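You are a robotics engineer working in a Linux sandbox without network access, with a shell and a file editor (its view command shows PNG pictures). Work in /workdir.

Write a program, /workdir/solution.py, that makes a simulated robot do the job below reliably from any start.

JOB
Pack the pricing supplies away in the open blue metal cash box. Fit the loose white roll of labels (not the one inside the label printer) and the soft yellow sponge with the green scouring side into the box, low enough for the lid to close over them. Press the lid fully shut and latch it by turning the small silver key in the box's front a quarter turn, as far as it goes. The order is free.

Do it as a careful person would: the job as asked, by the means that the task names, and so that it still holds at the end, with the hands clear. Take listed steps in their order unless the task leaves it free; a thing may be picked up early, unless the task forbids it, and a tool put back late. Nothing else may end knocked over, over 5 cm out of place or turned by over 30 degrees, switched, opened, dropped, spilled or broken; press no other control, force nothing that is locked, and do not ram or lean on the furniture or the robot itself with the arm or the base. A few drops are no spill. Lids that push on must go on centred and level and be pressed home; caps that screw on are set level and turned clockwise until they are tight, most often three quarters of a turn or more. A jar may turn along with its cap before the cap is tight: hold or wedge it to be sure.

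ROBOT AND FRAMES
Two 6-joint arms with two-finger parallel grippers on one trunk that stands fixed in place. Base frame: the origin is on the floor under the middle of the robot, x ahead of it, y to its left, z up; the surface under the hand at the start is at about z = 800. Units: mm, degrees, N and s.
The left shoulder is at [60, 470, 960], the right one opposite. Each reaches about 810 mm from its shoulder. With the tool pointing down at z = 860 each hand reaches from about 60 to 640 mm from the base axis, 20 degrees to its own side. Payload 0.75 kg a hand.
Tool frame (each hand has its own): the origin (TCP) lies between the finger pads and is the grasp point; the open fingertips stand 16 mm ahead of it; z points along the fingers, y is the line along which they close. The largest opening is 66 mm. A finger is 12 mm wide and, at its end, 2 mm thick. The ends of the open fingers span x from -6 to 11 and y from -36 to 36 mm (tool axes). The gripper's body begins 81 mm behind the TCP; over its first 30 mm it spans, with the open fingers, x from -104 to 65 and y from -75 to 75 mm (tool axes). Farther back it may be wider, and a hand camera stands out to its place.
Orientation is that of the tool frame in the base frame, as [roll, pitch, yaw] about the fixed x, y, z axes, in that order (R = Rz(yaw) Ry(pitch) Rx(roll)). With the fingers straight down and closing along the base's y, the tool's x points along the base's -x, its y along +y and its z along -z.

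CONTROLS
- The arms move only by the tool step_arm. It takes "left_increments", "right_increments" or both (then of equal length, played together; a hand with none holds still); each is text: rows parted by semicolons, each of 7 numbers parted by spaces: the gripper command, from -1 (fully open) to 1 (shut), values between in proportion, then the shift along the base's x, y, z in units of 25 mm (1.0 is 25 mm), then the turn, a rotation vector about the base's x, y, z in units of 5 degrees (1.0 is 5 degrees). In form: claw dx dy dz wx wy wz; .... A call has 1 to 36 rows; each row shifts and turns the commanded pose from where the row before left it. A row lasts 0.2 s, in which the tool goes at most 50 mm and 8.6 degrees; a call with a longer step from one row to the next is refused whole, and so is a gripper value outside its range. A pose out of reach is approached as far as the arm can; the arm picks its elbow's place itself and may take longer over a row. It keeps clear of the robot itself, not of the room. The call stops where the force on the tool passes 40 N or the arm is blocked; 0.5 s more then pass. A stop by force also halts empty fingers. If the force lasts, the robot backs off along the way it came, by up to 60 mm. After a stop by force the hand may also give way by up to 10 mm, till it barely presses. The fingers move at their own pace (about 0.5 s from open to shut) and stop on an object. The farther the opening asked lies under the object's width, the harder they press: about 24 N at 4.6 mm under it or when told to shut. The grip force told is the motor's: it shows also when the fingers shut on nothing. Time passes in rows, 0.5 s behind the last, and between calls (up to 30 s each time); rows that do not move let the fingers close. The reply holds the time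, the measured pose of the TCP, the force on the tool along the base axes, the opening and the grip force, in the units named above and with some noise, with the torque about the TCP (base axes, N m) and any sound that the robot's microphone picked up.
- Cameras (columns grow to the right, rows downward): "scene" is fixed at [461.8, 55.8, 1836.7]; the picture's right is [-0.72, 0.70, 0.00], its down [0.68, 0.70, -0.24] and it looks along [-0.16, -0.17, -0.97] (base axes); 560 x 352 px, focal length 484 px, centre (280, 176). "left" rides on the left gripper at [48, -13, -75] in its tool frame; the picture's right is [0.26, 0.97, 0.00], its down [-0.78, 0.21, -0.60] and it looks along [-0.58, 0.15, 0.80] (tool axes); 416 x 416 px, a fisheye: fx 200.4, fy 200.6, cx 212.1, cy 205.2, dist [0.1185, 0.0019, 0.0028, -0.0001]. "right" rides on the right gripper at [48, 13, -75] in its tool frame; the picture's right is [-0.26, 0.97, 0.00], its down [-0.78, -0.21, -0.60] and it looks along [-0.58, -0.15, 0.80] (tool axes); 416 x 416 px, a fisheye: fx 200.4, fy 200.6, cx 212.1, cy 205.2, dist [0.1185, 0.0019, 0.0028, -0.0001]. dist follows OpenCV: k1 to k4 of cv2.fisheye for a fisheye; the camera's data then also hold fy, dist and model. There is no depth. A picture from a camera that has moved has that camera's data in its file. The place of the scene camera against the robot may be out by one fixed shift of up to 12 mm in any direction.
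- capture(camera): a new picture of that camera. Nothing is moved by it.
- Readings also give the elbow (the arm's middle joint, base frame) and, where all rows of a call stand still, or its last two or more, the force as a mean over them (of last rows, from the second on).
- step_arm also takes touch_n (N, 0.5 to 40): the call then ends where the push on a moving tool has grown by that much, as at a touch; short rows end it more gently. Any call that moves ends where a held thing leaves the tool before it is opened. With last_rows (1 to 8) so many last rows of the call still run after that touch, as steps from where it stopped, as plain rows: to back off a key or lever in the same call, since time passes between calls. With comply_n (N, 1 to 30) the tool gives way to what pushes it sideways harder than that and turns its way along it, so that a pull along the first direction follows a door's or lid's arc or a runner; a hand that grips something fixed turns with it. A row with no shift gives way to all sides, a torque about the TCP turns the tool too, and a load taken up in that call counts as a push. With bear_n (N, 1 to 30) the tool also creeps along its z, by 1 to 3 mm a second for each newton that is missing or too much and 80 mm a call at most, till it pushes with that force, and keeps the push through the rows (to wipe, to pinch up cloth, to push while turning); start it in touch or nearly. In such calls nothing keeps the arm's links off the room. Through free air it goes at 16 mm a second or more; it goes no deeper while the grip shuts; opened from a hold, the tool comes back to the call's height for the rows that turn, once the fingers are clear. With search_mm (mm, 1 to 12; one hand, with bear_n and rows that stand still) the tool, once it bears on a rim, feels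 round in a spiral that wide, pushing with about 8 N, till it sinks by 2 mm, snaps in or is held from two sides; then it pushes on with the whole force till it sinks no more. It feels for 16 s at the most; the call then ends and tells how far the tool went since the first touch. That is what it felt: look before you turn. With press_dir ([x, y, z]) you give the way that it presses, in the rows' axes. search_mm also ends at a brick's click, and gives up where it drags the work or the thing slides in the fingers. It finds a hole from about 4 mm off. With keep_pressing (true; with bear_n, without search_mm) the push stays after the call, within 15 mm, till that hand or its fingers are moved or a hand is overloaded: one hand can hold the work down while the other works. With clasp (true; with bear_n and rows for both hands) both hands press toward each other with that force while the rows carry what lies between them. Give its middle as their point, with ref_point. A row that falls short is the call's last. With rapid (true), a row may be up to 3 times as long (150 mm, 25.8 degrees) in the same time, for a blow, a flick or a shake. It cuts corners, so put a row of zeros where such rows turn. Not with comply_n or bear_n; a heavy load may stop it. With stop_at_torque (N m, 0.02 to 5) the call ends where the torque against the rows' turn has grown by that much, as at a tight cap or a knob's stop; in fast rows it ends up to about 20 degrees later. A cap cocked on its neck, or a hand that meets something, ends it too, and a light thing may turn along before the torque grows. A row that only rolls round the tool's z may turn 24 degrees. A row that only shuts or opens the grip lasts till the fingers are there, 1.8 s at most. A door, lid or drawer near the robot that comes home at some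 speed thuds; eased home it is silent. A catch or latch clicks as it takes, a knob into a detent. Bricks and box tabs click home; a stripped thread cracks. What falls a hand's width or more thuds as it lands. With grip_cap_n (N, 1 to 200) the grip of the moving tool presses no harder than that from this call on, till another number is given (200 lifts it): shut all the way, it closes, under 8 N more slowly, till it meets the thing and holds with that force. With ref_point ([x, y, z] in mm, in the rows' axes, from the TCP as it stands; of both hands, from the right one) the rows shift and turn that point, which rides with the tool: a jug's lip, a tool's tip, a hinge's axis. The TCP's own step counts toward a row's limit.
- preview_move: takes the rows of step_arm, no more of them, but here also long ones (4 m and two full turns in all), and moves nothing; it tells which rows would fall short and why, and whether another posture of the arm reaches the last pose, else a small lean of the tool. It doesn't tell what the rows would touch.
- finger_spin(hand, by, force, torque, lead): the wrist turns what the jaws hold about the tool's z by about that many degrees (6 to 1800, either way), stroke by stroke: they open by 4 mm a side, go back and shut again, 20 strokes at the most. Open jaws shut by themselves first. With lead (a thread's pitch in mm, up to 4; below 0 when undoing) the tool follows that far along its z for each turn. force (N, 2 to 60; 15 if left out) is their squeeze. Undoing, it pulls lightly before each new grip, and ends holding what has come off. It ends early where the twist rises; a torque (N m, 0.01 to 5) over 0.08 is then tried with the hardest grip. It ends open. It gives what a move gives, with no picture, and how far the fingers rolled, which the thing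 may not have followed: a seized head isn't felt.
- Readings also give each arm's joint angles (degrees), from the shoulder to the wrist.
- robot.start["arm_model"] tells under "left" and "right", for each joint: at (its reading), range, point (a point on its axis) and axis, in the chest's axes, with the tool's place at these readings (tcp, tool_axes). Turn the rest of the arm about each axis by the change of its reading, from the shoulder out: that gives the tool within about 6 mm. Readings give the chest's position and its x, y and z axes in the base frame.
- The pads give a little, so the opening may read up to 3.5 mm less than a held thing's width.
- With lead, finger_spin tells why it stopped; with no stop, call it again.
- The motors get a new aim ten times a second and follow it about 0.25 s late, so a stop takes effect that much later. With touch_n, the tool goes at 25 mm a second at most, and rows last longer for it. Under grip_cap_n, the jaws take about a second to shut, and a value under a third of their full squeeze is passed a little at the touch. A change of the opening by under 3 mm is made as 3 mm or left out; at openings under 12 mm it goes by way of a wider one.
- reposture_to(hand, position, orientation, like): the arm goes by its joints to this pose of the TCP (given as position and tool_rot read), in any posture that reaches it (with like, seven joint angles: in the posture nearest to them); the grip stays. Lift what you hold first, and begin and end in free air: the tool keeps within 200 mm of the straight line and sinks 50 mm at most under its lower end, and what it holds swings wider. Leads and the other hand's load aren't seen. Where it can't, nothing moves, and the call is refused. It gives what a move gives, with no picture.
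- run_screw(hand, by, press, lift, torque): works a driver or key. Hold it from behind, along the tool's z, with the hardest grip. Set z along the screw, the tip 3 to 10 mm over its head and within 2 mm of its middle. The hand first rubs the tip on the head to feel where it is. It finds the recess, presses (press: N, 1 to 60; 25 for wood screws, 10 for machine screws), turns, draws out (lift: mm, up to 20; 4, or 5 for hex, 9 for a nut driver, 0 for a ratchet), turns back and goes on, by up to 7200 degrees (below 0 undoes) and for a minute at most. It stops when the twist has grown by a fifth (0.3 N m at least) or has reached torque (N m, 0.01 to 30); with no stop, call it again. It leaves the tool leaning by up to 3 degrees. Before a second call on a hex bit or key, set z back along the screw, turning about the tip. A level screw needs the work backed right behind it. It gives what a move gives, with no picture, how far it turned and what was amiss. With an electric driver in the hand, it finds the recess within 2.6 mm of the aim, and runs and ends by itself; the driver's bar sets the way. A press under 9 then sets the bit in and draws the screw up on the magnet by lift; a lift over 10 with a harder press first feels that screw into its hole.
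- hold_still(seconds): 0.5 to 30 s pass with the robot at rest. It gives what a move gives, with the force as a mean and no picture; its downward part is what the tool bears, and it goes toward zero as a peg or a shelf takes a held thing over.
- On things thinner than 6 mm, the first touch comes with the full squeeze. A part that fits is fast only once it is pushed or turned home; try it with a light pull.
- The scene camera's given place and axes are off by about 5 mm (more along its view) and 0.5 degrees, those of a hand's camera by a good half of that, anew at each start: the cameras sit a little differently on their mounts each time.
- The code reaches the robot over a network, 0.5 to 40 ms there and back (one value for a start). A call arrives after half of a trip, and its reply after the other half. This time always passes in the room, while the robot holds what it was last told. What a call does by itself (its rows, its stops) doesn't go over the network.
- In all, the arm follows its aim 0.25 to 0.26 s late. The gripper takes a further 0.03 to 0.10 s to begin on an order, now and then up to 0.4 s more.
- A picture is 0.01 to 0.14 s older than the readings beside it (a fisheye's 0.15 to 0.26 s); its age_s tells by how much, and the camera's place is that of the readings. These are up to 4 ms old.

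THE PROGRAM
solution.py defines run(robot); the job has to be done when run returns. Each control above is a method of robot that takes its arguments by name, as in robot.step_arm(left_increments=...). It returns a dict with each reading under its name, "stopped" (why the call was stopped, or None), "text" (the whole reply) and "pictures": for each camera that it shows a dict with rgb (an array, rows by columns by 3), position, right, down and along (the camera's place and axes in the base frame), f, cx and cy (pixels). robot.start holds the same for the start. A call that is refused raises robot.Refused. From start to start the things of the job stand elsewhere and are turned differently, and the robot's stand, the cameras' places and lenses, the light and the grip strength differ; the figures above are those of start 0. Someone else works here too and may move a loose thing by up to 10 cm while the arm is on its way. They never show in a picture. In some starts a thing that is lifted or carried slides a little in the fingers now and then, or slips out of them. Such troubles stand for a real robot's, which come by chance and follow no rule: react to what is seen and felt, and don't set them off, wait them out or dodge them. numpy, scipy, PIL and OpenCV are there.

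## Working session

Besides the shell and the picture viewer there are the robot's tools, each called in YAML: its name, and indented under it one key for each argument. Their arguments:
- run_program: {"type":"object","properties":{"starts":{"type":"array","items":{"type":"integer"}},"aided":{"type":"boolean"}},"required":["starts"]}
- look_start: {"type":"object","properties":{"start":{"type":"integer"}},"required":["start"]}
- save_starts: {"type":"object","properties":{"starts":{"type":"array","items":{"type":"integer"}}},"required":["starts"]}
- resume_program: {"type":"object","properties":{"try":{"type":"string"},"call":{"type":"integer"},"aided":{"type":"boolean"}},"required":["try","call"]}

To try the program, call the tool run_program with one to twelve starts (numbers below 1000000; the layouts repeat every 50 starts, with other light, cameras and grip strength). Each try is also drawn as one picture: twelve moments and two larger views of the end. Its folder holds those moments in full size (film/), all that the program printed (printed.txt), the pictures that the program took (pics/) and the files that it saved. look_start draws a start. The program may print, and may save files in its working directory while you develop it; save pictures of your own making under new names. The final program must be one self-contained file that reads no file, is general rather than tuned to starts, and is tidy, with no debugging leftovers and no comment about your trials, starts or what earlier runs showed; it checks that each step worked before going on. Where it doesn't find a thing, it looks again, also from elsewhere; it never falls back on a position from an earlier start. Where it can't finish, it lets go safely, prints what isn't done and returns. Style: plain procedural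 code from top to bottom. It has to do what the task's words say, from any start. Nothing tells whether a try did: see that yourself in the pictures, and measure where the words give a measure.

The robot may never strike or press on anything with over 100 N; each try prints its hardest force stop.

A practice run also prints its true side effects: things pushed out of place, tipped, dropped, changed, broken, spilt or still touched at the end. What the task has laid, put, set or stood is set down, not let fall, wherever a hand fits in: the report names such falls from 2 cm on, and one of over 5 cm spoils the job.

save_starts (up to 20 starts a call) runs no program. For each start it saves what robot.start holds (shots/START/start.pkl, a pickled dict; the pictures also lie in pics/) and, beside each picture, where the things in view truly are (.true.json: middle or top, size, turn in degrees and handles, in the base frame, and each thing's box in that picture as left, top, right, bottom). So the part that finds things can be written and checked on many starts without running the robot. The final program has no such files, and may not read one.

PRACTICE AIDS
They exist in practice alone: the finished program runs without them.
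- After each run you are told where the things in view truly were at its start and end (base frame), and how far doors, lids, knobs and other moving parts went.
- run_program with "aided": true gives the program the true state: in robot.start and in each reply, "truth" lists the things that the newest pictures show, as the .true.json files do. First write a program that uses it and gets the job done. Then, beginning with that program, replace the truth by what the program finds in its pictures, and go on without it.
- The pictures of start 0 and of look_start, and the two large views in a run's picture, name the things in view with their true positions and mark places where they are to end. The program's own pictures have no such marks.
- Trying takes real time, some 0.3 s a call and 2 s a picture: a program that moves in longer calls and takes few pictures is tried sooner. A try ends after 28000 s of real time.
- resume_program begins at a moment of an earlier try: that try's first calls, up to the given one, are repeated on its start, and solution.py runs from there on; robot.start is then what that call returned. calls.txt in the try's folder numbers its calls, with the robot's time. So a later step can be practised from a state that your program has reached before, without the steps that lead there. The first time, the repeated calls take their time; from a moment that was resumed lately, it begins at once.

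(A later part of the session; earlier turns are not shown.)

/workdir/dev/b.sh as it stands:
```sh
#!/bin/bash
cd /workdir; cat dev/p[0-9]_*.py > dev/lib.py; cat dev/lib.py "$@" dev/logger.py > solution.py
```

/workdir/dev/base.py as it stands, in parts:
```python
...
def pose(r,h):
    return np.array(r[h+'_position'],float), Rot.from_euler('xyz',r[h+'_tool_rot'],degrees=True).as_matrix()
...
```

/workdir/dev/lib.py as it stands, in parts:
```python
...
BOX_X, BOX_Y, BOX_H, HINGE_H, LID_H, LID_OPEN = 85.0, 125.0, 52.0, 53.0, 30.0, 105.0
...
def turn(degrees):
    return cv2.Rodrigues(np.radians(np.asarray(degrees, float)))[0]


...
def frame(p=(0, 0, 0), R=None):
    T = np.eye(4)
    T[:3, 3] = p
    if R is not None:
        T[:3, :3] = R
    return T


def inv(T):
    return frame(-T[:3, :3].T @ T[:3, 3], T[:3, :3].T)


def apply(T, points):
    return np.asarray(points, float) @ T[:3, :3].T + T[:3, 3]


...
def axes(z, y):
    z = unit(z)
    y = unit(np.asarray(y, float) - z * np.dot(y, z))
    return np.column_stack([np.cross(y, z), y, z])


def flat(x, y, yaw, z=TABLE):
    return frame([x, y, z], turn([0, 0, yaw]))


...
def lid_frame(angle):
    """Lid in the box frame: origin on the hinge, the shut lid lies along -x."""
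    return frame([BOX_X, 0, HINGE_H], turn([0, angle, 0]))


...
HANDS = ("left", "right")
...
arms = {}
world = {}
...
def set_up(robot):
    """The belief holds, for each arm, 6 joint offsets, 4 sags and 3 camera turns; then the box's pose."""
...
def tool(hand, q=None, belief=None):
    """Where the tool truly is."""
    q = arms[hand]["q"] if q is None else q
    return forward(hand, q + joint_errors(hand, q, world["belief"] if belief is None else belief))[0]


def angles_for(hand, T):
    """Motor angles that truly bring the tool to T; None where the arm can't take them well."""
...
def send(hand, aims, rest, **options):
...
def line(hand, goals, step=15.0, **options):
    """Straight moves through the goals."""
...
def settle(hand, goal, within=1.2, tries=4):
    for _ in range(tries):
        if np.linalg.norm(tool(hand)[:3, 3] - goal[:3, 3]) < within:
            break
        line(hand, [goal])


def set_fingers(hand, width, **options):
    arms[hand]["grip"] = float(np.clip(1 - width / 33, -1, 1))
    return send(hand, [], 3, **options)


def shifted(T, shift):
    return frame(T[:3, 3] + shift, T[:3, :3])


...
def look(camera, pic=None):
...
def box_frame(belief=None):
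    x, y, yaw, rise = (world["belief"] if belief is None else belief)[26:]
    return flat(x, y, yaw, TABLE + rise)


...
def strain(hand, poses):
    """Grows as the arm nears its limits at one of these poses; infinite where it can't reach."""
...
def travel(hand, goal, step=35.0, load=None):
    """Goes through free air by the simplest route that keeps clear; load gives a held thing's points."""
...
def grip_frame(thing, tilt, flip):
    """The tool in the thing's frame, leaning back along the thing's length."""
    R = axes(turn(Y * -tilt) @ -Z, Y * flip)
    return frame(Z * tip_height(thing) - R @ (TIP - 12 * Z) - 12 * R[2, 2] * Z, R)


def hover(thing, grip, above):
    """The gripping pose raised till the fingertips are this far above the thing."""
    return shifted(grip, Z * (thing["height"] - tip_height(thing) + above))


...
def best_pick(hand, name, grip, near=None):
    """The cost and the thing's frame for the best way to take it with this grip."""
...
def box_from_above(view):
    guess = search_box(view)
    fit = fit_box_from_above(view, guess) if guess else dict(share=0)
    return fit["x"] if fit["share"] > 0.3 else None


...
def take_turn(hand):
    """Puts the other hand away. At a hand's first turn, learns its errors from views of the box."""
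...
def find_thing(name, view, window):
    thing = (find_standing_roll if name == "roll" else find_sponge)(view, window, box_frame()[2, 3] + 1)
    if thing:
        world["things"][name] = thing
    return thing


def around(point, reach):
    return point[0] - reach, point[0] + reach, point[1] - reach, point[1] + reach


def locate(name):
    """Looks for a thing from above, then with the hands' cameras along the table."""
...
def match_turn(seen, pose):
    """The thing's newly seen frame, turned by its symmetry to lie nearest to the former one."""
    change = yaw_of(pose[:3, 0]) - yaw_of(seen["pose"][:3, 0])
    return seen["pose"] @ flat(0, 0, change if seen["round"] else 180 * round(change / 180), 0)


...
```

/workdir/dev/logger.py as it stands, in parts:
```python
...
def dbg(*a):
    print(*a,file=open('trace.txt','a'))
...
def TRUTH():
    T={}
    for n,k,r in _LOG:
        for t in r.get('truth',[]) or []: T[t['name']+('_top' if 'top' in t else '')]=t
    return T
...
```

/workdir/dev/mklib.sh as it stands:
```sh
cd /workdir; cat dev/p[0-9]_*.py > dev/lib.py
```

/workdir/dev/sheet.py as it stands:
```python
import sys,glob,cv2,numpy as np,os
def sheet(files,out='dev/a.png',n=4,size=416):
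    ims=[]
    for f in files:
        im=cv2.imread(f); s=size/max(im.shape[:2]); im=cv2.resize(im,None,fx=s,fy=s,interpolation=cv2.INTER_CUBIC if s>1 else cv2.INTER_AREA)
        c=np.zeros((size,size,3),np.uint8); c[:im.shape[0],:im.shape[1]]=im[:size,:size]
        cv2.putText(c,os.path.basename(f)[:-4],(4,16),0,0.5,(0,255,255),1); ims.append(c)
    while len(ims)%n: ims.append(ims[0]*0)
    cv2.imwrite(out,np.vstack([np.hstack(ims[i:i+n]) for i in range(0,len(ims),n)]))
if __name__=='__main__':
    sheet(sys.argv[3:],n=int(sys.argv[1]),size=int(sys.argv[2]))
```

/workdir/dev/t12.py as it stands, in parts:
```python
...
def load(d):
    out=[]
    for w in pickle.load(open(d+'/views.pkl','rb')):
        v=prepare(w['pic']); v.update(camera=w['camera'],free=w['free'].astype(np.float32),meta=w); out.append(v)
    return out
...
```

View /workdir/dev/a.png

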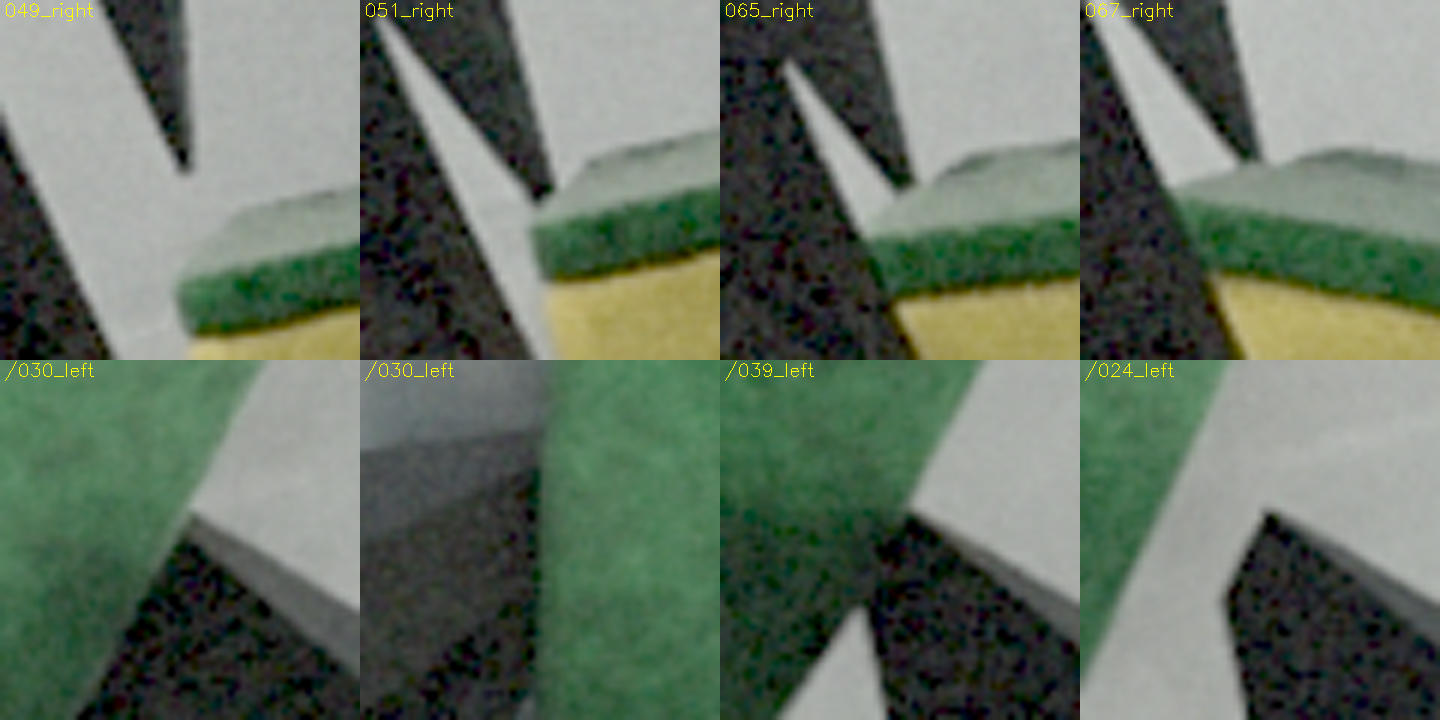

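```bash
cd /workdir; cat > dev/e9c.py <<'E'
S={}
def sp(tag):
    look(S['h']); t=TRUTH()['sponge']; dbg('   ',tag,t['centre'],'top',t['top_z'],'w',arms[S['h']]['width']); return t
def begin(robot):
    set_up(robot)
    for h in HANDS: look(h,robot.start['pictures'][h])
    world['belief'][26:29]=box_from_above(look('scene',robot.start['pictures']['scene']))[:3]
    h=S['h']='left'; locate('sponge'); take_turn(h); thing=S['thing']=locate('sponge')
    S['grip']=grip_frame(thing,0,1); S['pose']=best_pick(h,'sponge',S['grip'])[1]
    travel(h,hover(thing,S['pose']@S['grip'],70))
def again():
    h=S['h']; set_fingers(h,66)
    for above in (45,15):
        line(h,[hover(S['thing'],S['pose']@S['grip'],above)],8); seen=find_thing('sponge',look(h),around(S['pose'][:3,3],90)); S['pose']=match_turn(seen,S['pose'])
    return S['pose']
def P(s,y,z,roll=0,width=66,x=0):
    """tool with the tip of finger s (+1/-1) at (x, s*y, z) of the sponge frame, rolled so that this finger is the lower"""
    R=turn(X*-roll*s)@S['grip'][:3,:3]
    return S['pose']@frame(np.array([x,s*y,z])-R@(np.array([3,s*width/2,16])),R)
def hung(tag):
    h=S['h']; T=tool(h); line(h,[shifted(S['pose']@S['grip'],Z*52) if False else shifted(T,Z*max(0,873-T[2,3]))],4)
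    return sp(tag)['centre'][2]>819
def free_it(b):
    """b: the finger that is caught"""
    h=S['h']; pose=S['pose']
    T=tool(h); tip=apply(inv(pose),apply(T,[3,b*33,16])); y,x=tip[1]*b,tip[0]
    for how in S['ways']:
        if how=='lever':
            line(h,[P(b,y,28,10,66,x)],3,free=False)
            arms[h]['grip']=1-24/33; line(h,[P(b,y,28,14,24,x)],5,free=False,rest=3)
            line(h,[P(-b,24-y,29,0,24,x),P(-b,24-y,28,30,24,x)],3,free=False); sp('levered')
        if how=='out':
            line(h,[P(b,y,27,10,66,x)],3,free=False); send(h,[shifted(arms[h]['aim'],pose[:3,1]*b*30)],2); y+=30
        if how=='along':
            line(h,[P(b,y,24,0,66,x)],3,free=False); send(h,[shifted(arms[h]['aim'],pose[:3,0]*30+Z*12)],2); x+=30
        if how=='up':
            line(h,[P(b,y,16,0,66,x)],3,free=False); send(h,[shifted(arms[h]['aim'],Z*47)],2)
        if how=='lean':
            line(h,[P(b,y,28,0,66,x),P(b,y,30,35,66,x)],4,free=False); sp('leaned')
        if not hung('after '+how): return True
        set_fingers(h,66)
    return False
def plough(s,roll,za,deep,push=12):
    h=S['h']
    line(h,[P(s,39,za+18,roll)],5); line(h,[P(s,39,za,roll)],3,free=False)
    line(h,[P(s,29,za,roll),P(s,33-push+2,za-2,0),P(s,33-push,deep,0)],2,free=False)
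E
cat > dev/e9.py <<'E'
def run(robot):
    begin(robot); h=S['h']; S['ways']=['up','out','lean','along','lever']
    for k,(s,roll,za,deep) in enumerate(((1,12,24,8),(-1,12,24,8),(1,20,18,10),(-1,20,18,10),(1,8,27,16),(-1,8,27,16))):
        again(); dbg('PLOUGH',s,roll,za,deep); plough(s,roll,za,deep); sp('down')
        if hung('left'):
            if not free_it(-s): break
E
dev/b.sh dev/e9c.py dev/e9.py
```

```text
(no output)
```

run_program:
  starts: [9]
  aided: true

```text
start 9: the program crashed; ended at 174 s after 108 calls; force stops 0; side effects: sponge is still touched; picture: runs/016_start9/film.png
truly, at the start (base frame, mm): label roll middle [365.0, -287.0, 831.0], turned 55.0 degrees; cash box top [478.0, 0.0, 803.0], turned -90.0 degrees; sponge middle [341.0, 252.0, 816.0]; cash box lid middle [601.0, 0.0, 933.0], turned to 105.0 degrees (shut 0.0, open 105.0); cash box key middle [381.0, 4.0, 826.0], turned to -0.0 degrees (shut 0.0, open 90.0); cash box middle [471.0, 0.0, 828.0], turned -90.0 degrees; rubber stamp middle [530.0, -280.0, 839.0], turned -90.0 degrees; stock card middle [540.0, 220.0, 800.0], turned -90.0 degrees
truly, at the end (base frame, mm): label roll middle [365.0, -287.0, 831.0], turned 55.0 degrees; cash box top [478.0, 0.0, 803.0], turned -90.0 degrees; sponge middle [315.0, 257.0, 842.0]; cash box lid middle [601.0, 0.0, 933.0], turned to 105.0 degrees (shut 0.0, open 105.0); cash box key middle [381.0, 4.0, 826.0], turned to -0.0 degrees (shut 0.0, open 90.0); stock card middle [540.0, 220.0, 800.0], turned -90.0 degrees; cash box middle [471.0, 0.0, 828.0], turned -90.0 degrees; spray bottle middle [525.0, 580.0, 935.0], turned -70.0 degrees; rubber stamp middle [530.0, -280.0, 839.0], turned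 -90.0 degrees; measuring jug middle [530.0, -660.0, 872.0], turned 10.0 degrees; print key middle [612.0, -516.0, 852.0], slid to -0.0 (shut 0.0, open 3.0); card block middle [750.0, 250.0, 813.0], turned -90.0 degrees
truly, parts that move: cash box lid turns from 0 (shut) to 105 (open) degrees: 105 at the start, 105 to 105 on the way, 105 at the end; cash box key turns from 0 (shut) to 90 (open) degrees: -0 at the start, -0 to -0 on the way, -0 at the end; print key slides from 0 (shut) to 3 (open) mm: -0 at the start, -0 to -0 on the way, -0 at the end; spray bottle trigger turns from 0 (shut) to 20 (open) degrees: -0 at the start, -0 to -0 on the way, -0 at the end
Traceback (most recent call last):
  File "solution.py", line 1129, in run
    try: _run2(robot)
         ~~~~~^^^^^^^
  File "solution.py", line 1120, in run
    try: _run(_Rob(robot))
         ~~~~^^^^^^^^^^^^^
  File "solution.py", line 1089, in run
    if not free_it(-s): break
           ~~~~~~~^^^^
  File "solution.py", line 1076, in free_it
    line(h,[P(b,y,28,0,66,x),P(b,y,30,35,66,x)],4,free=False); sp('leaned')
    ~~~~^^^^^^^^^^^^^^^^^^^^^^^^^^^^^^^^^^^^^^^^^^^^^^^^^^^^^
  File "solution.py", line 427, in line
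    raise Trouble("the %s arm can't reach that far" % hand)
<run_path>.Trouble: the left arm can't reach that far
```

```bash
cd /workdir; cat runs/016_start9/trace.txt | cut -c1-200 | tail -50
```

```text
PLOUGH 1 12 24 8
    down [350.0, 249.0, 816.0] top 832.0 w 66.1
    left [349.0, 247.0, 838.0] top 862.0 w 66.1
    after up [342.0, 250.0, 846.0] top 868.0 w 66.1
    after out [345.0, 249.0, 816.0] top 832.0 w 66.1
PLOUGH -1 12 24 8
    down [333.0, 251.0, 816.0] top 832.0 w 66.1
    left [325.0, 251.0, 836.0] top 864.0 w 66.1
    after up [325.0, 251.0, 816.0] top 832.0 w 66.1
PLOUGH 1 20 18 10
    down [336.0, 248.0, 816.0] top 832.0 w 66.1
    left [338.0, 248.0, 816.0] top 832.0 w 66.1
PLOUGH -1 20 18 10
    down [326.0, 249.0, 816.0] top 832.0 w 66.1
    left [318.0, 249.0, 836.0] top 864.0 w 66.1
    after up [336.0, 248.0, 816.0] top 832.0 w 66.1
PLOUGH 1 8 27 16
    down [347.0, 246.0, 816.0] top 832.0 w 66.1
    left [347.0, 246.0, 816.0] top 832.0 w 66.1
PLOUGH -1 8 27 16
    down [336.0, 249.0, 816.0] top 832.0 w 66.1
    left [338.0, 250.0, 850.0] top 869.0 w 66.1
    after up [334.0, 256.0, 832.0] top 861.0 w 66.1
    after out [315.0, 257.0, 842.0] top 870.0 w 66.1
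Traceback (most recent call last):
  File "solution.py", line 1120, in run
    try: _run(_Rob(robot))
         ~~~~^^^^^^^^^^^^^
  File "solution.py", line 1089, in run
    if not free_it(-s): break
           ~~~~~~~^^^^
  File "solution.py", line 1076, in free_it
    line(h,[P(b,y,28,0,66,x),P(b,y,30,35,66,x)],4,free=False); sp('leaned')
    ~~~~^^^^^^^^^^^^^^^^^^^^^^^^^^^^^^^^^^^^^^^^^^^^^^^^^^^^^
  File "solution.py", line 427, in line
    raise Trouble("the %s arm can't reach that far" % hand)
<run_path>.Trouble: the left arm can't reach that far
```

```bash
cd /workdir; cat > dev/vw.py <<'E'
import sys,pickle,cv2,numpy as np
# vw.py run cols size crop(x0,y0,x1,y1|-) idx...
V=pickle.load(open(sys.argv[1]+'/views.pkl','rb')); n=int(sys.argv[2]); size=int(sys.argv[3])
if len(sys.argv)==4:
    print([(i,v['name'][0],v['n']) for i,v in enumerate(V)]); sys.exit()
ims=[]
for i in map(int,sys.argv[5:]):
    im=V[i]['pic']['rgb'][...,::-1]
    if sys.argv[4]!='-':
        x0,y0,x1,y1=map(int,sys.argv[4].split(',')); im=im[y0:y1,x0:x1]
    im=(255*(im/255.)**0.6).astype(np.uint8); s=size/max(im.shape[:2]); im=cv2.resize(im,None,fx=s,fy=s,interpolation=cv2.INTER_CUBIC if s>1 else cv2.INTER_AREA)
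    c=np.zeros((size,size,3),np.uint8); c[:im.shape[0],:im.shape[1]]=im[:size,:size]; cv2.putText(c,'%d #%d'%(i,V[i]['n']),(4,16),0,0.5,(0,255,255),1); ims.append(c)
while len(ims)%n: ims.append(ims[0]*0)
cv2.imwrite('dev/a.png',np.vstack([np.hstack(ims[i:i+n]) for i in range(0,len(ims),n)]))
E
python3 - <<'E'
import pickle
V=pickle.load(open('/workdir/runs/016_start9/views.pkl','rb'))
print([(i,int(v['truth']['sponge']['centre'][2]),int(v['tool'][2,3]) if v['tool'] is not None else 0) for i,v in enumerate(V)])
E
```

```text
[(0, 816, 1127), (1, 816, 1155), (2, 816, 0), (3, 816, 0), (4, 816, 975), (5, 816, 1017), (6, 816, 1012), (7, 816, 958), (8, 816, 0), (9, 816, 893), (10, 816, 862), (11, 816, 820), (12, 838, 869), (13, 846, 873), (14, 816, 869), (15, 816, 895), (16, 816, 860), (17, 816, 826), (18, 836, 875), (19, 816, 873), (20, 816, 890), (21, 816, 862), (22, 816, 825), (23, 816, 869), (24, 816, 894), (25, 816, 861), (26, 816, 828), (27, 836, 876), (28, 816, 874), (29, 816, 891), (30, 816, 861), (31, 816, 830), (32, 816, 871), (33, 816, 893), (34, 816, 860), (35, 816, 834), (36, 850, 875), (37, 832, 873), (38, 842, 876)]
```

```bash
cd /workdir; python3 dev/vw.py runs/016_start9 5 300 90,40,350,300 11 12 13 17 18 26 27 35 36 38
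```

```text
(no output)
```

View /workdir/dev/a.png

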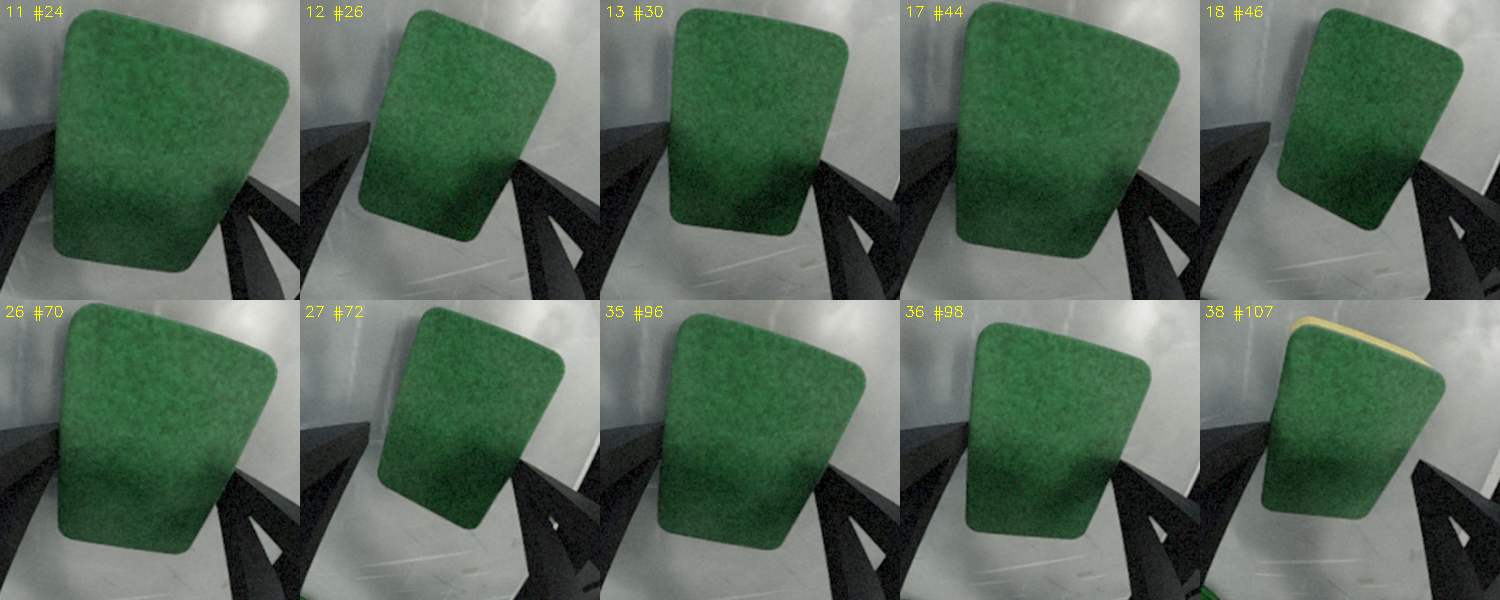

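```bash
cd /workdir; cat runs/010_start1/trace.txt | cut -c1-170 | head -40; python3 dev/vw.py runs/010_start1 1 1
```

```text
    est [402.6 206. ] [396.0, 205.0, 816.0] top 832.0 cz [803. 803. 817. 803.]
vertical 0 lat [ 1.5  0.8 37.4]
    in [396.0, 205.0, 817.0] top 834.0 cz [829. 805. 804. 829.]
    est [401.7 206.2] [395.0, 205.0, 816.0] top 832.0 cz [803. 803. 817. 803.]
vertical 1 lat [ 3.5  0.6 40.3]
    in [396.0, 205.0, 817.0] top 834.0 cz [829. 805. 805. 829.]
    est [401.7 205.6] [395.0, 205.0, 816.0] top 832.0 cz [803. 803. 817. 803.]
vertical -1 lat [ 0.7 -1.  38.9]
    in [395.0, 205.0, 816.0] top 832.0 cz [803. 829. 829. 803.]
    est [401.7 206.2] [395.0, 205.0, 816.0] top 832.0 cz [803. 829. 817. 803.]
vertical 2 lat [ 3.3  2.1 37.4]
    in [396.0, 205.0, 817.0] top 834.0 cz [829. 805. 805. 829.]
    est [401.8 206.6] [395.0, 205.0, 816.0] top 832.0 cz [803. 803. 817. 803.]
vertical -2 lat [ 3.1 -2.8 38.3]
    in [395.0, 205.0, 816.0] top 832.0 cz [804. 817. 817. 804.]
    est [402.1 205.7] [396.0, 205.0, 816.0] top 832.0 cz [803. 803. 817. 803.]
    A down [396.0, 205.0, 816.0] top 832.0 cz [803. 803. 817. 829.]
    pushed [398.0, 202.0, 816.0] top 832.0 cz [829. 803. 803. 829.]
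    level [403.0, 197.0, 816.0] top 832.0 cz [803. 803. 803. 829.]
    down [405.0, 195.0, 816.0] top 832.0 cz [803. 803. 803. 829.]
   call 80 left {} STOP stopped in row 3 (left hand): the held thing left the tool; the commanded pose is now the measured one ['stopped in row 3 (left hand): the held th
46.8 5.3
    lifted [406.0, 194.0, 844.0] top 860.0 cz [831. 831. 831. 856.]
    released [394.0, 203.0, 816.0] top 832.0 cz [803. 817. 829. 803.]
    left [387.0, 208.0, 846.0] top 874.0 cz [849. 849. 842. 842.]
Traceback (most recent call last):
  File "solution.py", line 1102, in run
    try: _run(_Rob(robot))
         ~~~~^^^^^^^^^^^^^
  File "solution.py", line 1063, in run
    again(); G=pose@grip
    ~~~~~^^
  File "solution.py", line 1054, in again
    line(h,[hover(thing,pose@grip,above)],8); seen=find_thing(name,look(h),around(pose[:3,3],90)); pose=match_turn(seen,pose)
                                                                                                        ~~~~~~~~~~^^^^^^^^^^^
  File "solution.py", line 1007, in match_turn
    change = yaw_of(pose[:3, 0]) - yaw_of(seen["pose"][:3, 0])
                                          ~~~~^^^^^^^^
TypeError: 'NoneType' object is not subscriptable
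Traceback (most recent call last):
  File "/workdir/dev/vw.py", line 3, in <module>
    V=pickle.load(open(sys.argv[1]+'/views.pkl','rb')); n=int(sys.argv[2]); size=int(sys.argv[3])
                  ~~~~^^^^^^^^^^^^^^^^^^^^^^^^^^^^^^^
FileNotFoundError: [Errno 2] No such file or directory: 'runs/010_start1/views.pkl'
```

```bash
cd /workdir; ls runs/010_start1/pics/*left.png | tail -7; ls runs/009_start1/pics/*left.png | tail -7;  python3 dev/sheet.py 5 330 $(ls runs/010_start1/pics/*left.png | tail -6 | head -5) $(ls runs/009_start1/pics/*left.png | tail -6 | head -5)
```

```text
runs/010_start1/pics/089_left.png
runs/010_start1/pics/092_left.png
runs/010_start1/pics/094_left.png
runs/010_start1/pics/098_left.png
runs/010_start1/pics/101_left.png
runs/010_start1/pics/104_left.png
runs/010_start1/pics/106_left.png
runs/009_start1/pics/077_left.png
runs/009_start1/pics/083_left.png
runs/009_start1/pics/086_left.png
runs/009_start1/pics/088_left.png
runs/009_start1/pics/092_left.png
runs/009_start1/pics/098_left.png
runs/009_start1/pics/101_left.png
```

View /workdir/dev/a.png

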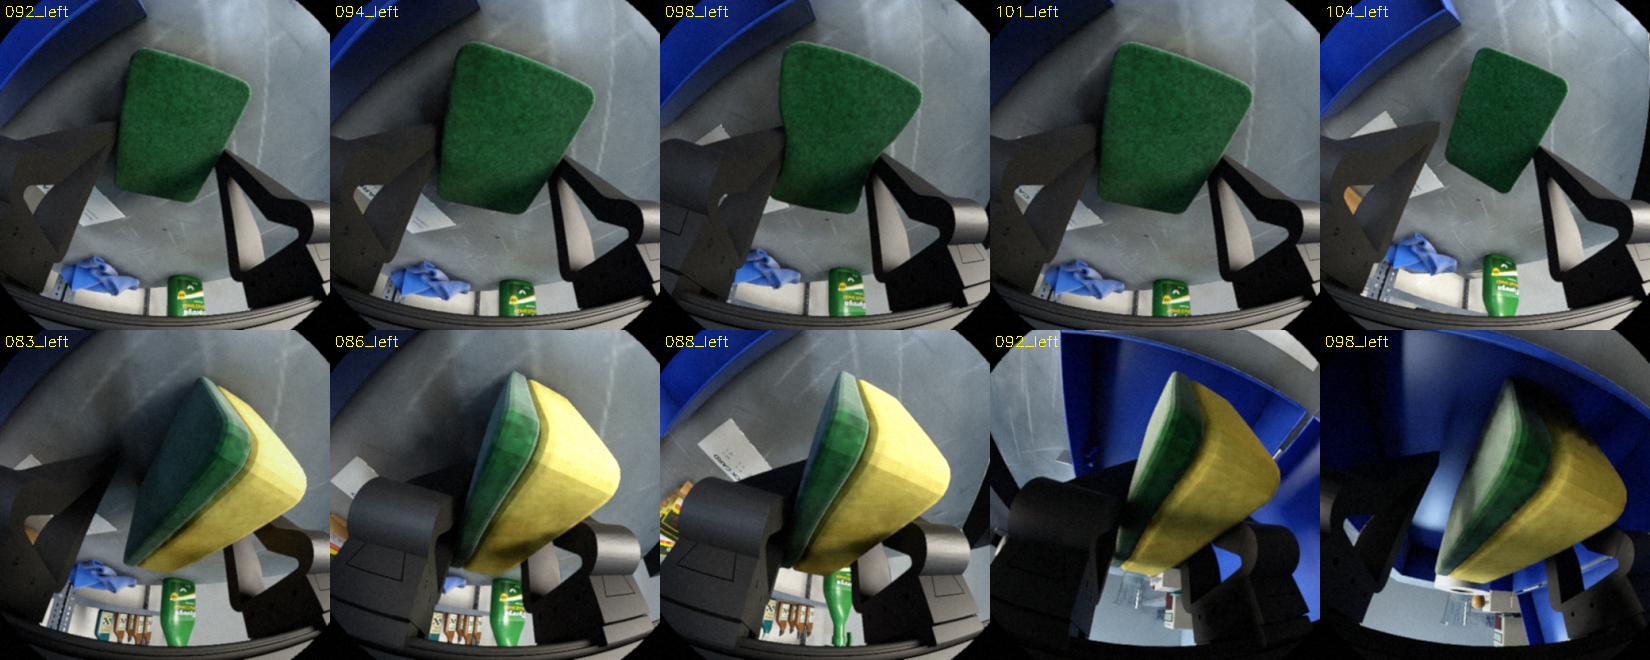

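```bash
cd /workdir; cat >> dev/e9c.py <<'E'
def jerk_free():
    h=S['h']
    for k in range(8):
        T=tool(h); low=frame([T[0,3],T[1,3],838],T[:3,:3])
        line(h,[low],5,free=False)
        send(h,[shifted(arms[h]['aim'],Z*47)],2)
        if not hung('jerk %d'%k): return True
    return False
def cycle(w):
    h=S['h']; G=tool(h); r=set_fingers(h,w)
    line(h,[shifted(G,30*Z)],6); t=sp('lifted F=%.1f'%r[h+'_grasp_force'])
    line(h,[shifted(G,-1*Z)],4,free=False); set_fingers(h,66); return G
E
cat > dev/e9.py <<'E'
def run(robot):
    begin(robot); h=S['h']; home=S['pose'][:3,3].copy()
    for k in range(20):
        v=k%4; pose=again(); s=1 if (pose[:3,3]-home)@pose[:3,1]>0 else -1; dbg('V',v+1,s)
        if v==0:
            plough(s,8,26,23,8); cycle(52)
        if v==1:
            plough(s,12,24,14); cycle(54); send(h,[shifted(arms[h]['aim'],Z*47)],2)
        if v==2:
            R=turn(Z*-45*s)@S['grip'][:3,:3]; G=pose@frame(np.array([-48,33*s,28])-22*R[:,0],R)
            line(h,[shifted(G,35*Z)],10); settle(h,shifted(G,28*Z)); line(h,[G],4,free=False); cycle(30)
        if v==3:
            plough(s,12,24,14); cycle(54); S['pose']=pose@flat(0,-12*s,0,0)
            line(h,[P(s,33,22,0),P(s,33,22,14),P(s,43,22,14)],2,free=False)
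        if hung('left'):
            if not jerk_free(): break
E
dev/b.sh dev/e9c.py dev/e9.py
```

```text
(no output)
```

run_program:
  starts: [9]
  aided: true

```text
start 9: the program ran to its end; ended at 163 s after 111 calls; force stops 0; side effects: sponge is still touched; picture: runs/017_start9/film.png
truly, at the start (base frame, mm): label roll middle [365.0, -287.0, 831.0], turned 55.0 degrees; cash box top [478.0, 0.0, 803.0], turned -90.0 degrees; sponge middle [341.0, 252.0, 816.0]; cash box lid middle [601.0, 0.0, 933.0], turned to 105.0 degrees (shut 0.0, open 105.0); cash box key middle [381.0, 4.0, 826.0], turned to -0.0 degrees (shut 0.0, open 90.0); cash box middle [471.0, 0.0, 828.0], turned -90.0 degrees; rubber stamp middle [530.0, -280.0, 839.0], turned -90.0 degrees; stock card middle [540.0, 220.0, 800.0], turned -90.0 degrees
truly, at the end (base frame, mm): label roll middle [365.0, -287.0, 831.0], turned 55.0 degrees; cash box top [478.0, 0.0, 803.0], turned -90.0 degrees; sponge middle [262.0, 316.0, 857.0]; cash box lid middle [601.0, 0.0, 933.0], turned to 105.0 degrees (shut 0.0, open 105.0); cash box key middle [381.0, 4.0, 826.0], turned to -0.0 degrees (shut 0.0, open 90.0); stock card middle [540.0, 220.0, 800.0], turned -90.0 degrees; spray bottle middle [525.0, 580.0, 935.0], turned -70.0 degrees; cash box middle [471.0, 0.0, 828.0], turned -90.0 degrees; rubber stamp middle [530.0, -280.0, 839.0], turned -90.0 degrees; measuring jug middle [530.0, -660.0, 872.0], turned 10.0 degrees; print key middle [612.0, -516.0, 852.0], slid to -0.0 (shut 0.0, open 3.0)
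truly, parts that move: cash box lid turns from 0 (shut) to 105 (open) degrees: 105 at the start, 105 to 105 on the way, 105 at the end; cash box key turns from 0 (shut) to 90 (open) degrees: -0 at the start, -0 to -0 on the way, -0 at the end; print key slides from 0 (shut) to 3 (open) mm: -0 at the start, -0 to -0 on the way, -0 at the end; spray bottle trigger turns from 0 (shut) to 20 (open) degrees: -0 at the start, -0 to -0 on the way, -0 at the end
```

```bash
cd /workdir; cat runs/017_start9/trace.txt | cut -c1-100 | sed 's/\.0//g' | awk '/^V/{printf "\n"} {gsub(/ +/," "); printf "%s |",$0}' | tail -50
```

```text
V 1 -1 | lifted F=1.7 [334, 253, 846] top 865 w 52.4 | left [316, 261, 816] top 832 w 65.7 |
V 2 1 | lifted F=3.4 [328, 254, 844] top 860 w 54.3 | left [306, 270, 816] top 832 w 65.7 |
V 3 1 | lifted F=4.1 [308, 268, 841] top 865 w 30.8 | left [308, 273, 816] top 832 w 65.7 |
V 4 1 | lifted F=3 [320, 267, 842] top 858 w 54.7 | left [315, 275, 843] top 872 w 65.7 | jerk 0 [301, 285, 852] top 871 w 65.7 | jerk 1 [295, 290, 854] top 871 w 65.7 | jerk 2 [285, 300, 854] top 872 w 65.7 | jerk 3 [277, 305, 854] top 872 w 65.7 | jerk 4 [272, 308, 853] top 872 w 65.7 | jerk 5 [269, 310, 856] top 877 w 65.7 | jerk 6 [264, 314, 857] top 878 w 65.7 | jerk 7 [262, 316, 857] top 880 w 65.7 |
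```

```bash
cd /workdir; cat > dev/e9.py <<'E'
def run(robot):
    begin(robot); h=S['h']; home=S['pose'].copy(); rng=np.random.default_rng(1)
    for k,(c,w,tipz,off,tilt) in enumerate(((22,30,12,0,0),(22,22,12,0,0),(22,14,12,0,0),(22,30,6,0,0),(17,22,8,0,0),(13,16,8,0,0),(20,24,8,4,0),(20,24,8,-4,0),(20,24,8,0,20),(20,24,8,0,-20),(18,22,8,0,35),(18,22,8,0,-35),(20,24,16,0,0),(24,24,8,0,0),(20,36,8,0,0),(20,24,8,0,0))):
        s=1 if k%2 else -1; pose=again(); dbg('V',c,w,tipz,off,tilt)
        R0=turn(Z*-45*s)@S['grip'][:3,:3]; R=turn(R0[:,1]*tilt)@R0
        tip=np.array([-48,33*s,tipz])-(c-3)*R0[:,0]+off*R0[:,1]
        g=frame(tip-R@np.array([3,0,16]),R); G=pose@g
        try:
            line(h,[shifted(G,40*Z)],10); settle(h,shifted(G,30*Z)); line(h,[G],4,free=False); t0=TRUTH()['sponge']['centre']
            r=set_fingers(h,w); line(h,[shifted(G,70*Z)],8); line(h,[shifted(G,70*Z+X*60),shifted(G,70*Z)],20); t=sp('lifted F=%.1f'%r[h+'_grasp_force'])
            H=home@g; line(h,[shifted(H,20*Z)],8); line(h,[shifted(H,-1*Z)],4,free=False); set_fingers(h,66); S['pose']=home
            line(h,[shifted(H,50*Z)],6)
        except Trouble as e: dbg(e); continue
        if sp('left')['centre'][2]>819: break
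E
dev/b.sh dev/e9c.py dev/e9.py
```

```text
(no output)
```

run_program:
  starts: [9]
  aided: true

```text
start 9: the program ran to its end; ended at 479 s after 319 calls; force stops 0; side effects: none; picture: runs/018_start9/film.png
truly, at the start (base frame, mm): label roll middle [365.0, -287.0, 831.0], turned 55.0 degrees; cash box top [478.0, 0.0, 803.0], turned -90.0 degrees; sponge middle [341.0, 252.0, 816.0]; cash box lid middle [601.0, 0.0, 933.0], turned to 105.0 degrees (shut 0.0, open 105.0); cash box key middle [381.0, 4.0, 826.0], turned to -0.0 degrees (shut 0.0, open 90.0); cash box middle [471.0, 0.0, 828.0], turned -90.0 degrees; rubber stamp middle [530.0, -280.0, 839.0], turned -90.0 degrees; stock card middle [540.0, 220.0, 800.0], turned -90.0 degrees
truly, at the end (base frame, mm): label roll middle [365.0, -287.0, 831.0], turned 55.0 degrees; cash box top [478.0, 0.0, 803.0], turned -90.0 degrees; sponge middle [338.0, 255.0, 816.0]; cash box lid middle [601.0, 0.0, 933.0], turned to 105.0 degrees (shut 0.0, open 105.0); cash box key middle [381.0, 4.0, 826.0], turned to -0.0 degrees (shut 0.0, open 90.0); stock card middle [540.0, 220.0, 800.0], turned -90.0 degrees; cash box middle [471.0, 0.0, 828.0], turned -90.0 degrees; price card middle [703.0, 250.0, 844.0], turned -90.0 degrees; rubber stamp middle [530.0, -280.0, 839.0], turned -90.0 degrees; spray bottle middle [525.0, 580.0, 935.0], turned -70.0 degrees; measuring jug middle [530.0, -660.0, 872.0], turned 10.0 degrees; print key middle [612.0, -516.0, 852.0], slid to -0.0 (shut 0.0, open 3.0); price card middle [753.0, 250.0, 844.0], turned -90.0 degrees; card block middle [750.0, 250.0, 813.0], turned -90.0 degrees
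truly, parts that move: cash box lid turns from 0 (shut) to 105 (open) degrees: 105 at the start, 105 to 105 on the way, 105 at the end; cash box key turns from 0 (shut) to 90 (open) degrees: -0 at the start, -0 to -0 on the way, -0 at the end; print key slides from 0 (shut) to 3 (open) mm: -0 at the start, -0 to -0 on the way, -0 at the end; spray bottle trigger turns from 0 (shut) to 20 (open) degrees: -0 at the start, -0 to -0 on the way, -0 at the end
```

```bash
cd /workdir; cat runs/018_start9/trace.txt | cut -c1-100 | sed 's/\.0//g' | awk '/^V/{printf "\n"} {gsub(/ +/," "); printf "%s |",$0}' | tail -50
```

```text
V 22 30 12 0 0 | lifted F=3 [342, 255, 887] top 907 w 30.8 | left [335, 257, 816] top 832 w 65.7 |
V 22 22 12 0 0 | lifted F=5.5 [332, 258, 883] top 903 w 23.6 | left [340, 256, 816] top 832 w 66.1 |
V 22 14 12 0 0 | lifted F=10.7 [342, 254, 883] top 903 w 16 | left [336, 253, 816] top 832 w 66.1 |
V 22 30 6 0 0 | lifted F=3.8 [340, 255, 886] top 904 w 31.2 | left [339, 255, 816] top 832 w 66.1 |
V 17 22 8 0 0 | lifted F=4.1 [342, 255, 885] top 903 w 22.8 | left [336, 251, 816] top 832 w 66.1 |
V 13 16 8 0 0 | lifted F=3.7 [335, 252, 883] top 903 w 16.7 | left [340, 255, 816] top 832 w 65.4 |
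V 20 24 8 4 0 | lifted F=3.3 [337, 255, 886] top 905 w 25.1 | left [332, 255, 816] top 832 w 65.7 |
V 20 24 8 -4 0 | call 154 left {} STOP stopped in row 2 (left hand): the held thing left the tool; the commanded p | lifted F=3.4 [333, 254, 889] top 909 w 23.6 | left [343, 252, 816] top 832 w 66.1 |
V 20 24 8 0 20 | lifted F=6.6 [345, 248, 871] top 903 w 24.7 | left [335, 258, 816] top 832 w 66.1 |
V 20 24 8 0 -20 | lifted F=1.9 [336, 257, 884] top 903 w 24.7 | left [339, 255, 816] top 832 w 66.1 |
V 18 22 8 0 35 | lifted F=9.2 [341, 253, 855] top 890 w 22.4 | left [337, 261, 816] top 832 w 66.1 |
V 18 22 8 0 -35 | lifted F=2.7 [333, 261, 867] top 901 w 21.3 | left [336, 255, 816] top 832 w 66.1 |
V 20 24 16 0 0 | lifted F=3.5 [337, 254, 891] top 913 w 25.1 | left [337, 254, 816] top 832 w 65.7 |
V 24 24 8 0 0 | call 274 left {} STOP stopped in row 4 (left hand): the held thing left the tool; the commanded p | lifted F=5.5 [339, 256, 883] top 904 w 24.3 | left [343, 256, 816] top 832 w 66.1 |
V 20 36 8 0 0 | lifted F=3 [345, 254, 882] top 905 w 36.9 | left [336, 257, 816] top 832 w 65.7 |
V 20 24 8 0 0 | lifted F=4.5 [338, 258, 886] top 906 w 23.9 | left [338, 255, 816] top 832 w 66.1 |
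```

```bash
cd /workdir; cat > dev/p8_lid.py <<'E'


# ---------------------------------------------------------------- the lid

def astride_lid(hand, way, angle, depth, along=135.0):
    """The tool with a finger on either side of the lid's side edge, the tips this deep past it."""
    side, lid = -arms[hand]["side"], lid_frame(angle)
    d = turn(Z * -side * way[0]) @ turn(Y * way[1]) @ X
    R = axes(d, lid[:3, 2] * side)
    return box_frame() @ frame(apply(lid, [-along, BOX_Y * side, LID_H / 2]) + d * (depth - 16) - 3 * R[:, 0], R)


def best_lid_way():
    options = []
    for hand in HANDS:
        for way in ((66, 21), (58, 21), (50, 21), (66, 28), (58, 28), (50, 28), (66, 12), (58, 12), (50, 12)):
            poses = [astride_lid(hand, way, world["lid"], -40)]
            poses += [astride_lid(hand, way, angle, 30) for angle in np.linspace(world["lid"], 10, 8)]
            options.append((strain(hand, poses) + 0.3 * (66 - way[0]) + 0.3 * abs(way[1] - 21), hand, way))
    return min(options)
E
dev/mklib.sh; cat > dev/tl.py <<'E'
import sys,pickle,json; sys.path.insert(0,'/workdir/dev')
from lib import *
np.set_printoptions(precision=1,suppress=True,linewidth=200)
def truth(n):
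    T={}
    for c in ('scene','left','right'):
        for t in json.load(open('/workdir/shots/%d/pics/000_%s.true.json'%(n,c)))['things']: T[t['name']+('_top' if 'top' in t else '')]=t
    return T
def start(n):
    class R: start=pickle.load(open('/workdir/shots/%d/start.pkl'%n,'rb'))
    set_up(R); T=truth(n); b=T['cash box']
    world['belief'][26:29]=[b['centre'][0],b['centre'][1],b['yaw']+90]
    return T
E
cat > dev/t14.py <<'E'
from tl import *
for n in range(30):
    T=start(n); c,h,w=best_lid_way()
    q0=angles_for(h,astride_lid(h,w,105,30)); q1=angles_for(h,astride_lid(h,w,10,30))
    R=astride_lid(h,w,10,30)[:3,:3]
    st=T.get('rubber stamp'); 
    print(n,world['belief'][26:29],round(c,1),h,w,q0.round(0) if q0 is not None else None,q1.round(0) if q1 is not None else None,R[:,0], apply(inv(box_frame()),st['centre']) if st else None)
E
cd dev; python3 t14.py
```

```text
bash: dev/mklib.sh: Permission denied
Traceback (most recent call last):
  File "/workdir/dev/t14.py", line 3, in <module>
    T=start(n); c,h,w=best_lid_way()
                      ^^^^^^^^^^^^
NameError: name 'best_lid_way' is not defined
```

```bash
cd /workdir; chmod +x dev/mklib.sh; dev/mklib.sh; cd dev; python3 t14.py
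```

```text
0 [471. -50.   0.] inf left (50, 12) [  31.   38.   79.  126.   24. -123.] None [ 0.7  0.7 -0.1] [  59. -280.   39.]
1 [471.   0.   0.] inf left (50, 12) [  26.   34.   86.  124.   29. -124.] [ 40.  27. 127. 168.  52. 103.] [ 0.7  0.7 -0.1] [  59. -280.   39.]
2 [490. -91.   4.] inf left (50, 12) [  35.   43.   71.  135.   16. -129.] None [ 0.7  0.7 -0.1] [  19.7 -291.1   39. ]
3 [471.   0.   0.] inf left (50, 12) [  26.   34.   86.  124.   29. -124.] [ 40.  27. 127. 168.  52. 103.] [ 0.7  0.7 -0.1] [  59. -280.   39.]
4 [ 470. -100.    0.] inf left (50, 12) [  36.   43.   69.  125.   17. -120.] None [ 0.7  0.7 -0.1] [  60. -280.   39.]
5 [471.   0.   0.] inf left (50, 12) [  26.   34.   86.  124.   29. -124.] [ 40.  27. 127. 168.  52. 103.] [ 0.7  0.7 -0.1] [  59. -280.   39.]
6 [471. -50.   0.] inf left (50, 12) [  31.   38.   79.  126.   24. -123.] None [ 0.7  0.7 -0.1] [  59. -280.   39.]
7 [521.  50.   0.] inf left (50, 12) [  18.   39.   77.  110.   33. -111.] [ 28.  29. 124. 152.  53. 110.] [ 0.7  0.7 -0.1] None
8 [471.   0.   0.] inf left (50, 12) [  26.   34.   86.  124.   29. -124.] [ 40.  27. 127. 168.  52. 103.] [ 0.7  0.7 -0.1] [  59. -280.   39.]
9 [471.   0.   0.] inf left (50, 12) [  26.   34.   86.  124.   29. -124.] [ 40.  27. 127. 168.  52. 103.] [ 0.7  0.7 -0.1] [  59. -280.   39.]
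10 [471.   0.   0.] inf left (50, 12) [  26.   34.   86.  124.   29. -124.] [ 40.  27. 127. 168.  52. 103.] [ 0.7  0.7 -0.1] [  59. -280.   39.]
11 [471.   0.   0.] inf left (50, 12) [  26.   34.   86.  124.   29. -124.] [ 40.  27. 127. 168.  52. 103.] [ 0.7  0.7 -0.1] [  59. -280.   39.]
12 [471.   0.   0.] inf left (50, 12) [  26.   34.   86.  124.   29. -124.] [ 40.  27. 127. 168.  52. 103.] [ 0.7  0.7 -0.1] [  59. -280.   39.]
13 [471.   0.   0.] inf left (50, 12) [  26.   34.   86.  124.   29. -124.] [ 40.  27. 127. 168.  52. 103.] [ 0.7  0.7 -0.1] [  59. -280.   39.]
14 [471.   0.   0.] inf left (50, 12) [  26.   34.   86.  124.   29. -124.] [ 40.  27. 127. 168.  52. 103.] [ 0.7  0.7 -0.1] [  59. -280.   39.]
15 [471.   0.   0.] inf left (50, 12) [  26.   34.   86.  124.   29. -124.] [ 40.  27. 127. 168.  52. 103.] [ 0.7  0.7 -0.1] [  59. -280.   39.]
16 [519. 104.   0.] inf left (50, 12) [  12.   36.   83.  108.   39. -112.] [ 19.  26. 129. 144.  57. 112.] [ 0.7  0.7 -0.1] [  11. -284.   39.]
17 [471.   0.   0.] inf left (50, 12) [  26.   34.   86.  124.   29. -124.] [ 40.  27. 127. 168.  52. 103.] [ 0.7  0.7 -0.1] [  59. -280.   39.]
18 [521. -50.   0.] inf left (50, 12) [  28.   47.   62.  106.   22. -103.] [ 41.  34. 110. 167.  43. 105.] [ 0.7  0.7 -0.1] [  59. -280.   39.]
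19 [471.   0.   0.] inf left (50, 12) [  26.   34.   86.  124.   29. -124.] [ 40.  27. 127. 168.  52. 103.] [ 0.7  0.7 -0.1] [  59. -280.   39.]
20 [471.   0.   0.] inf left (50, 12) [  26.   34.   86.  124.   29. -124.] [ 40.  27. 127. 168.  52. 103.] [ 0.7  0.7 -0.1] [  59. -280.   39.]
21 [471.   0.   0.] inf left (50, 12) [  26.   34.   86.  124.   29. -124.] [ 40.  27. 127. 168.  52. 103.] [ 0.7  0.7 -0.1] [  59. -280.   39.]Traceback (most recent call last):
  File "/workdir/dev/t14.py", line 3, in <module>
    T=start(n); c,h,w=best_lid_way()
  File "/workdir/dev/tl.py", line 11, in start
    set_up(R); T=truth(n); b=T['cash box']
                             ~^^^^^^^^^^^^
KeyError: 'cash box'
```

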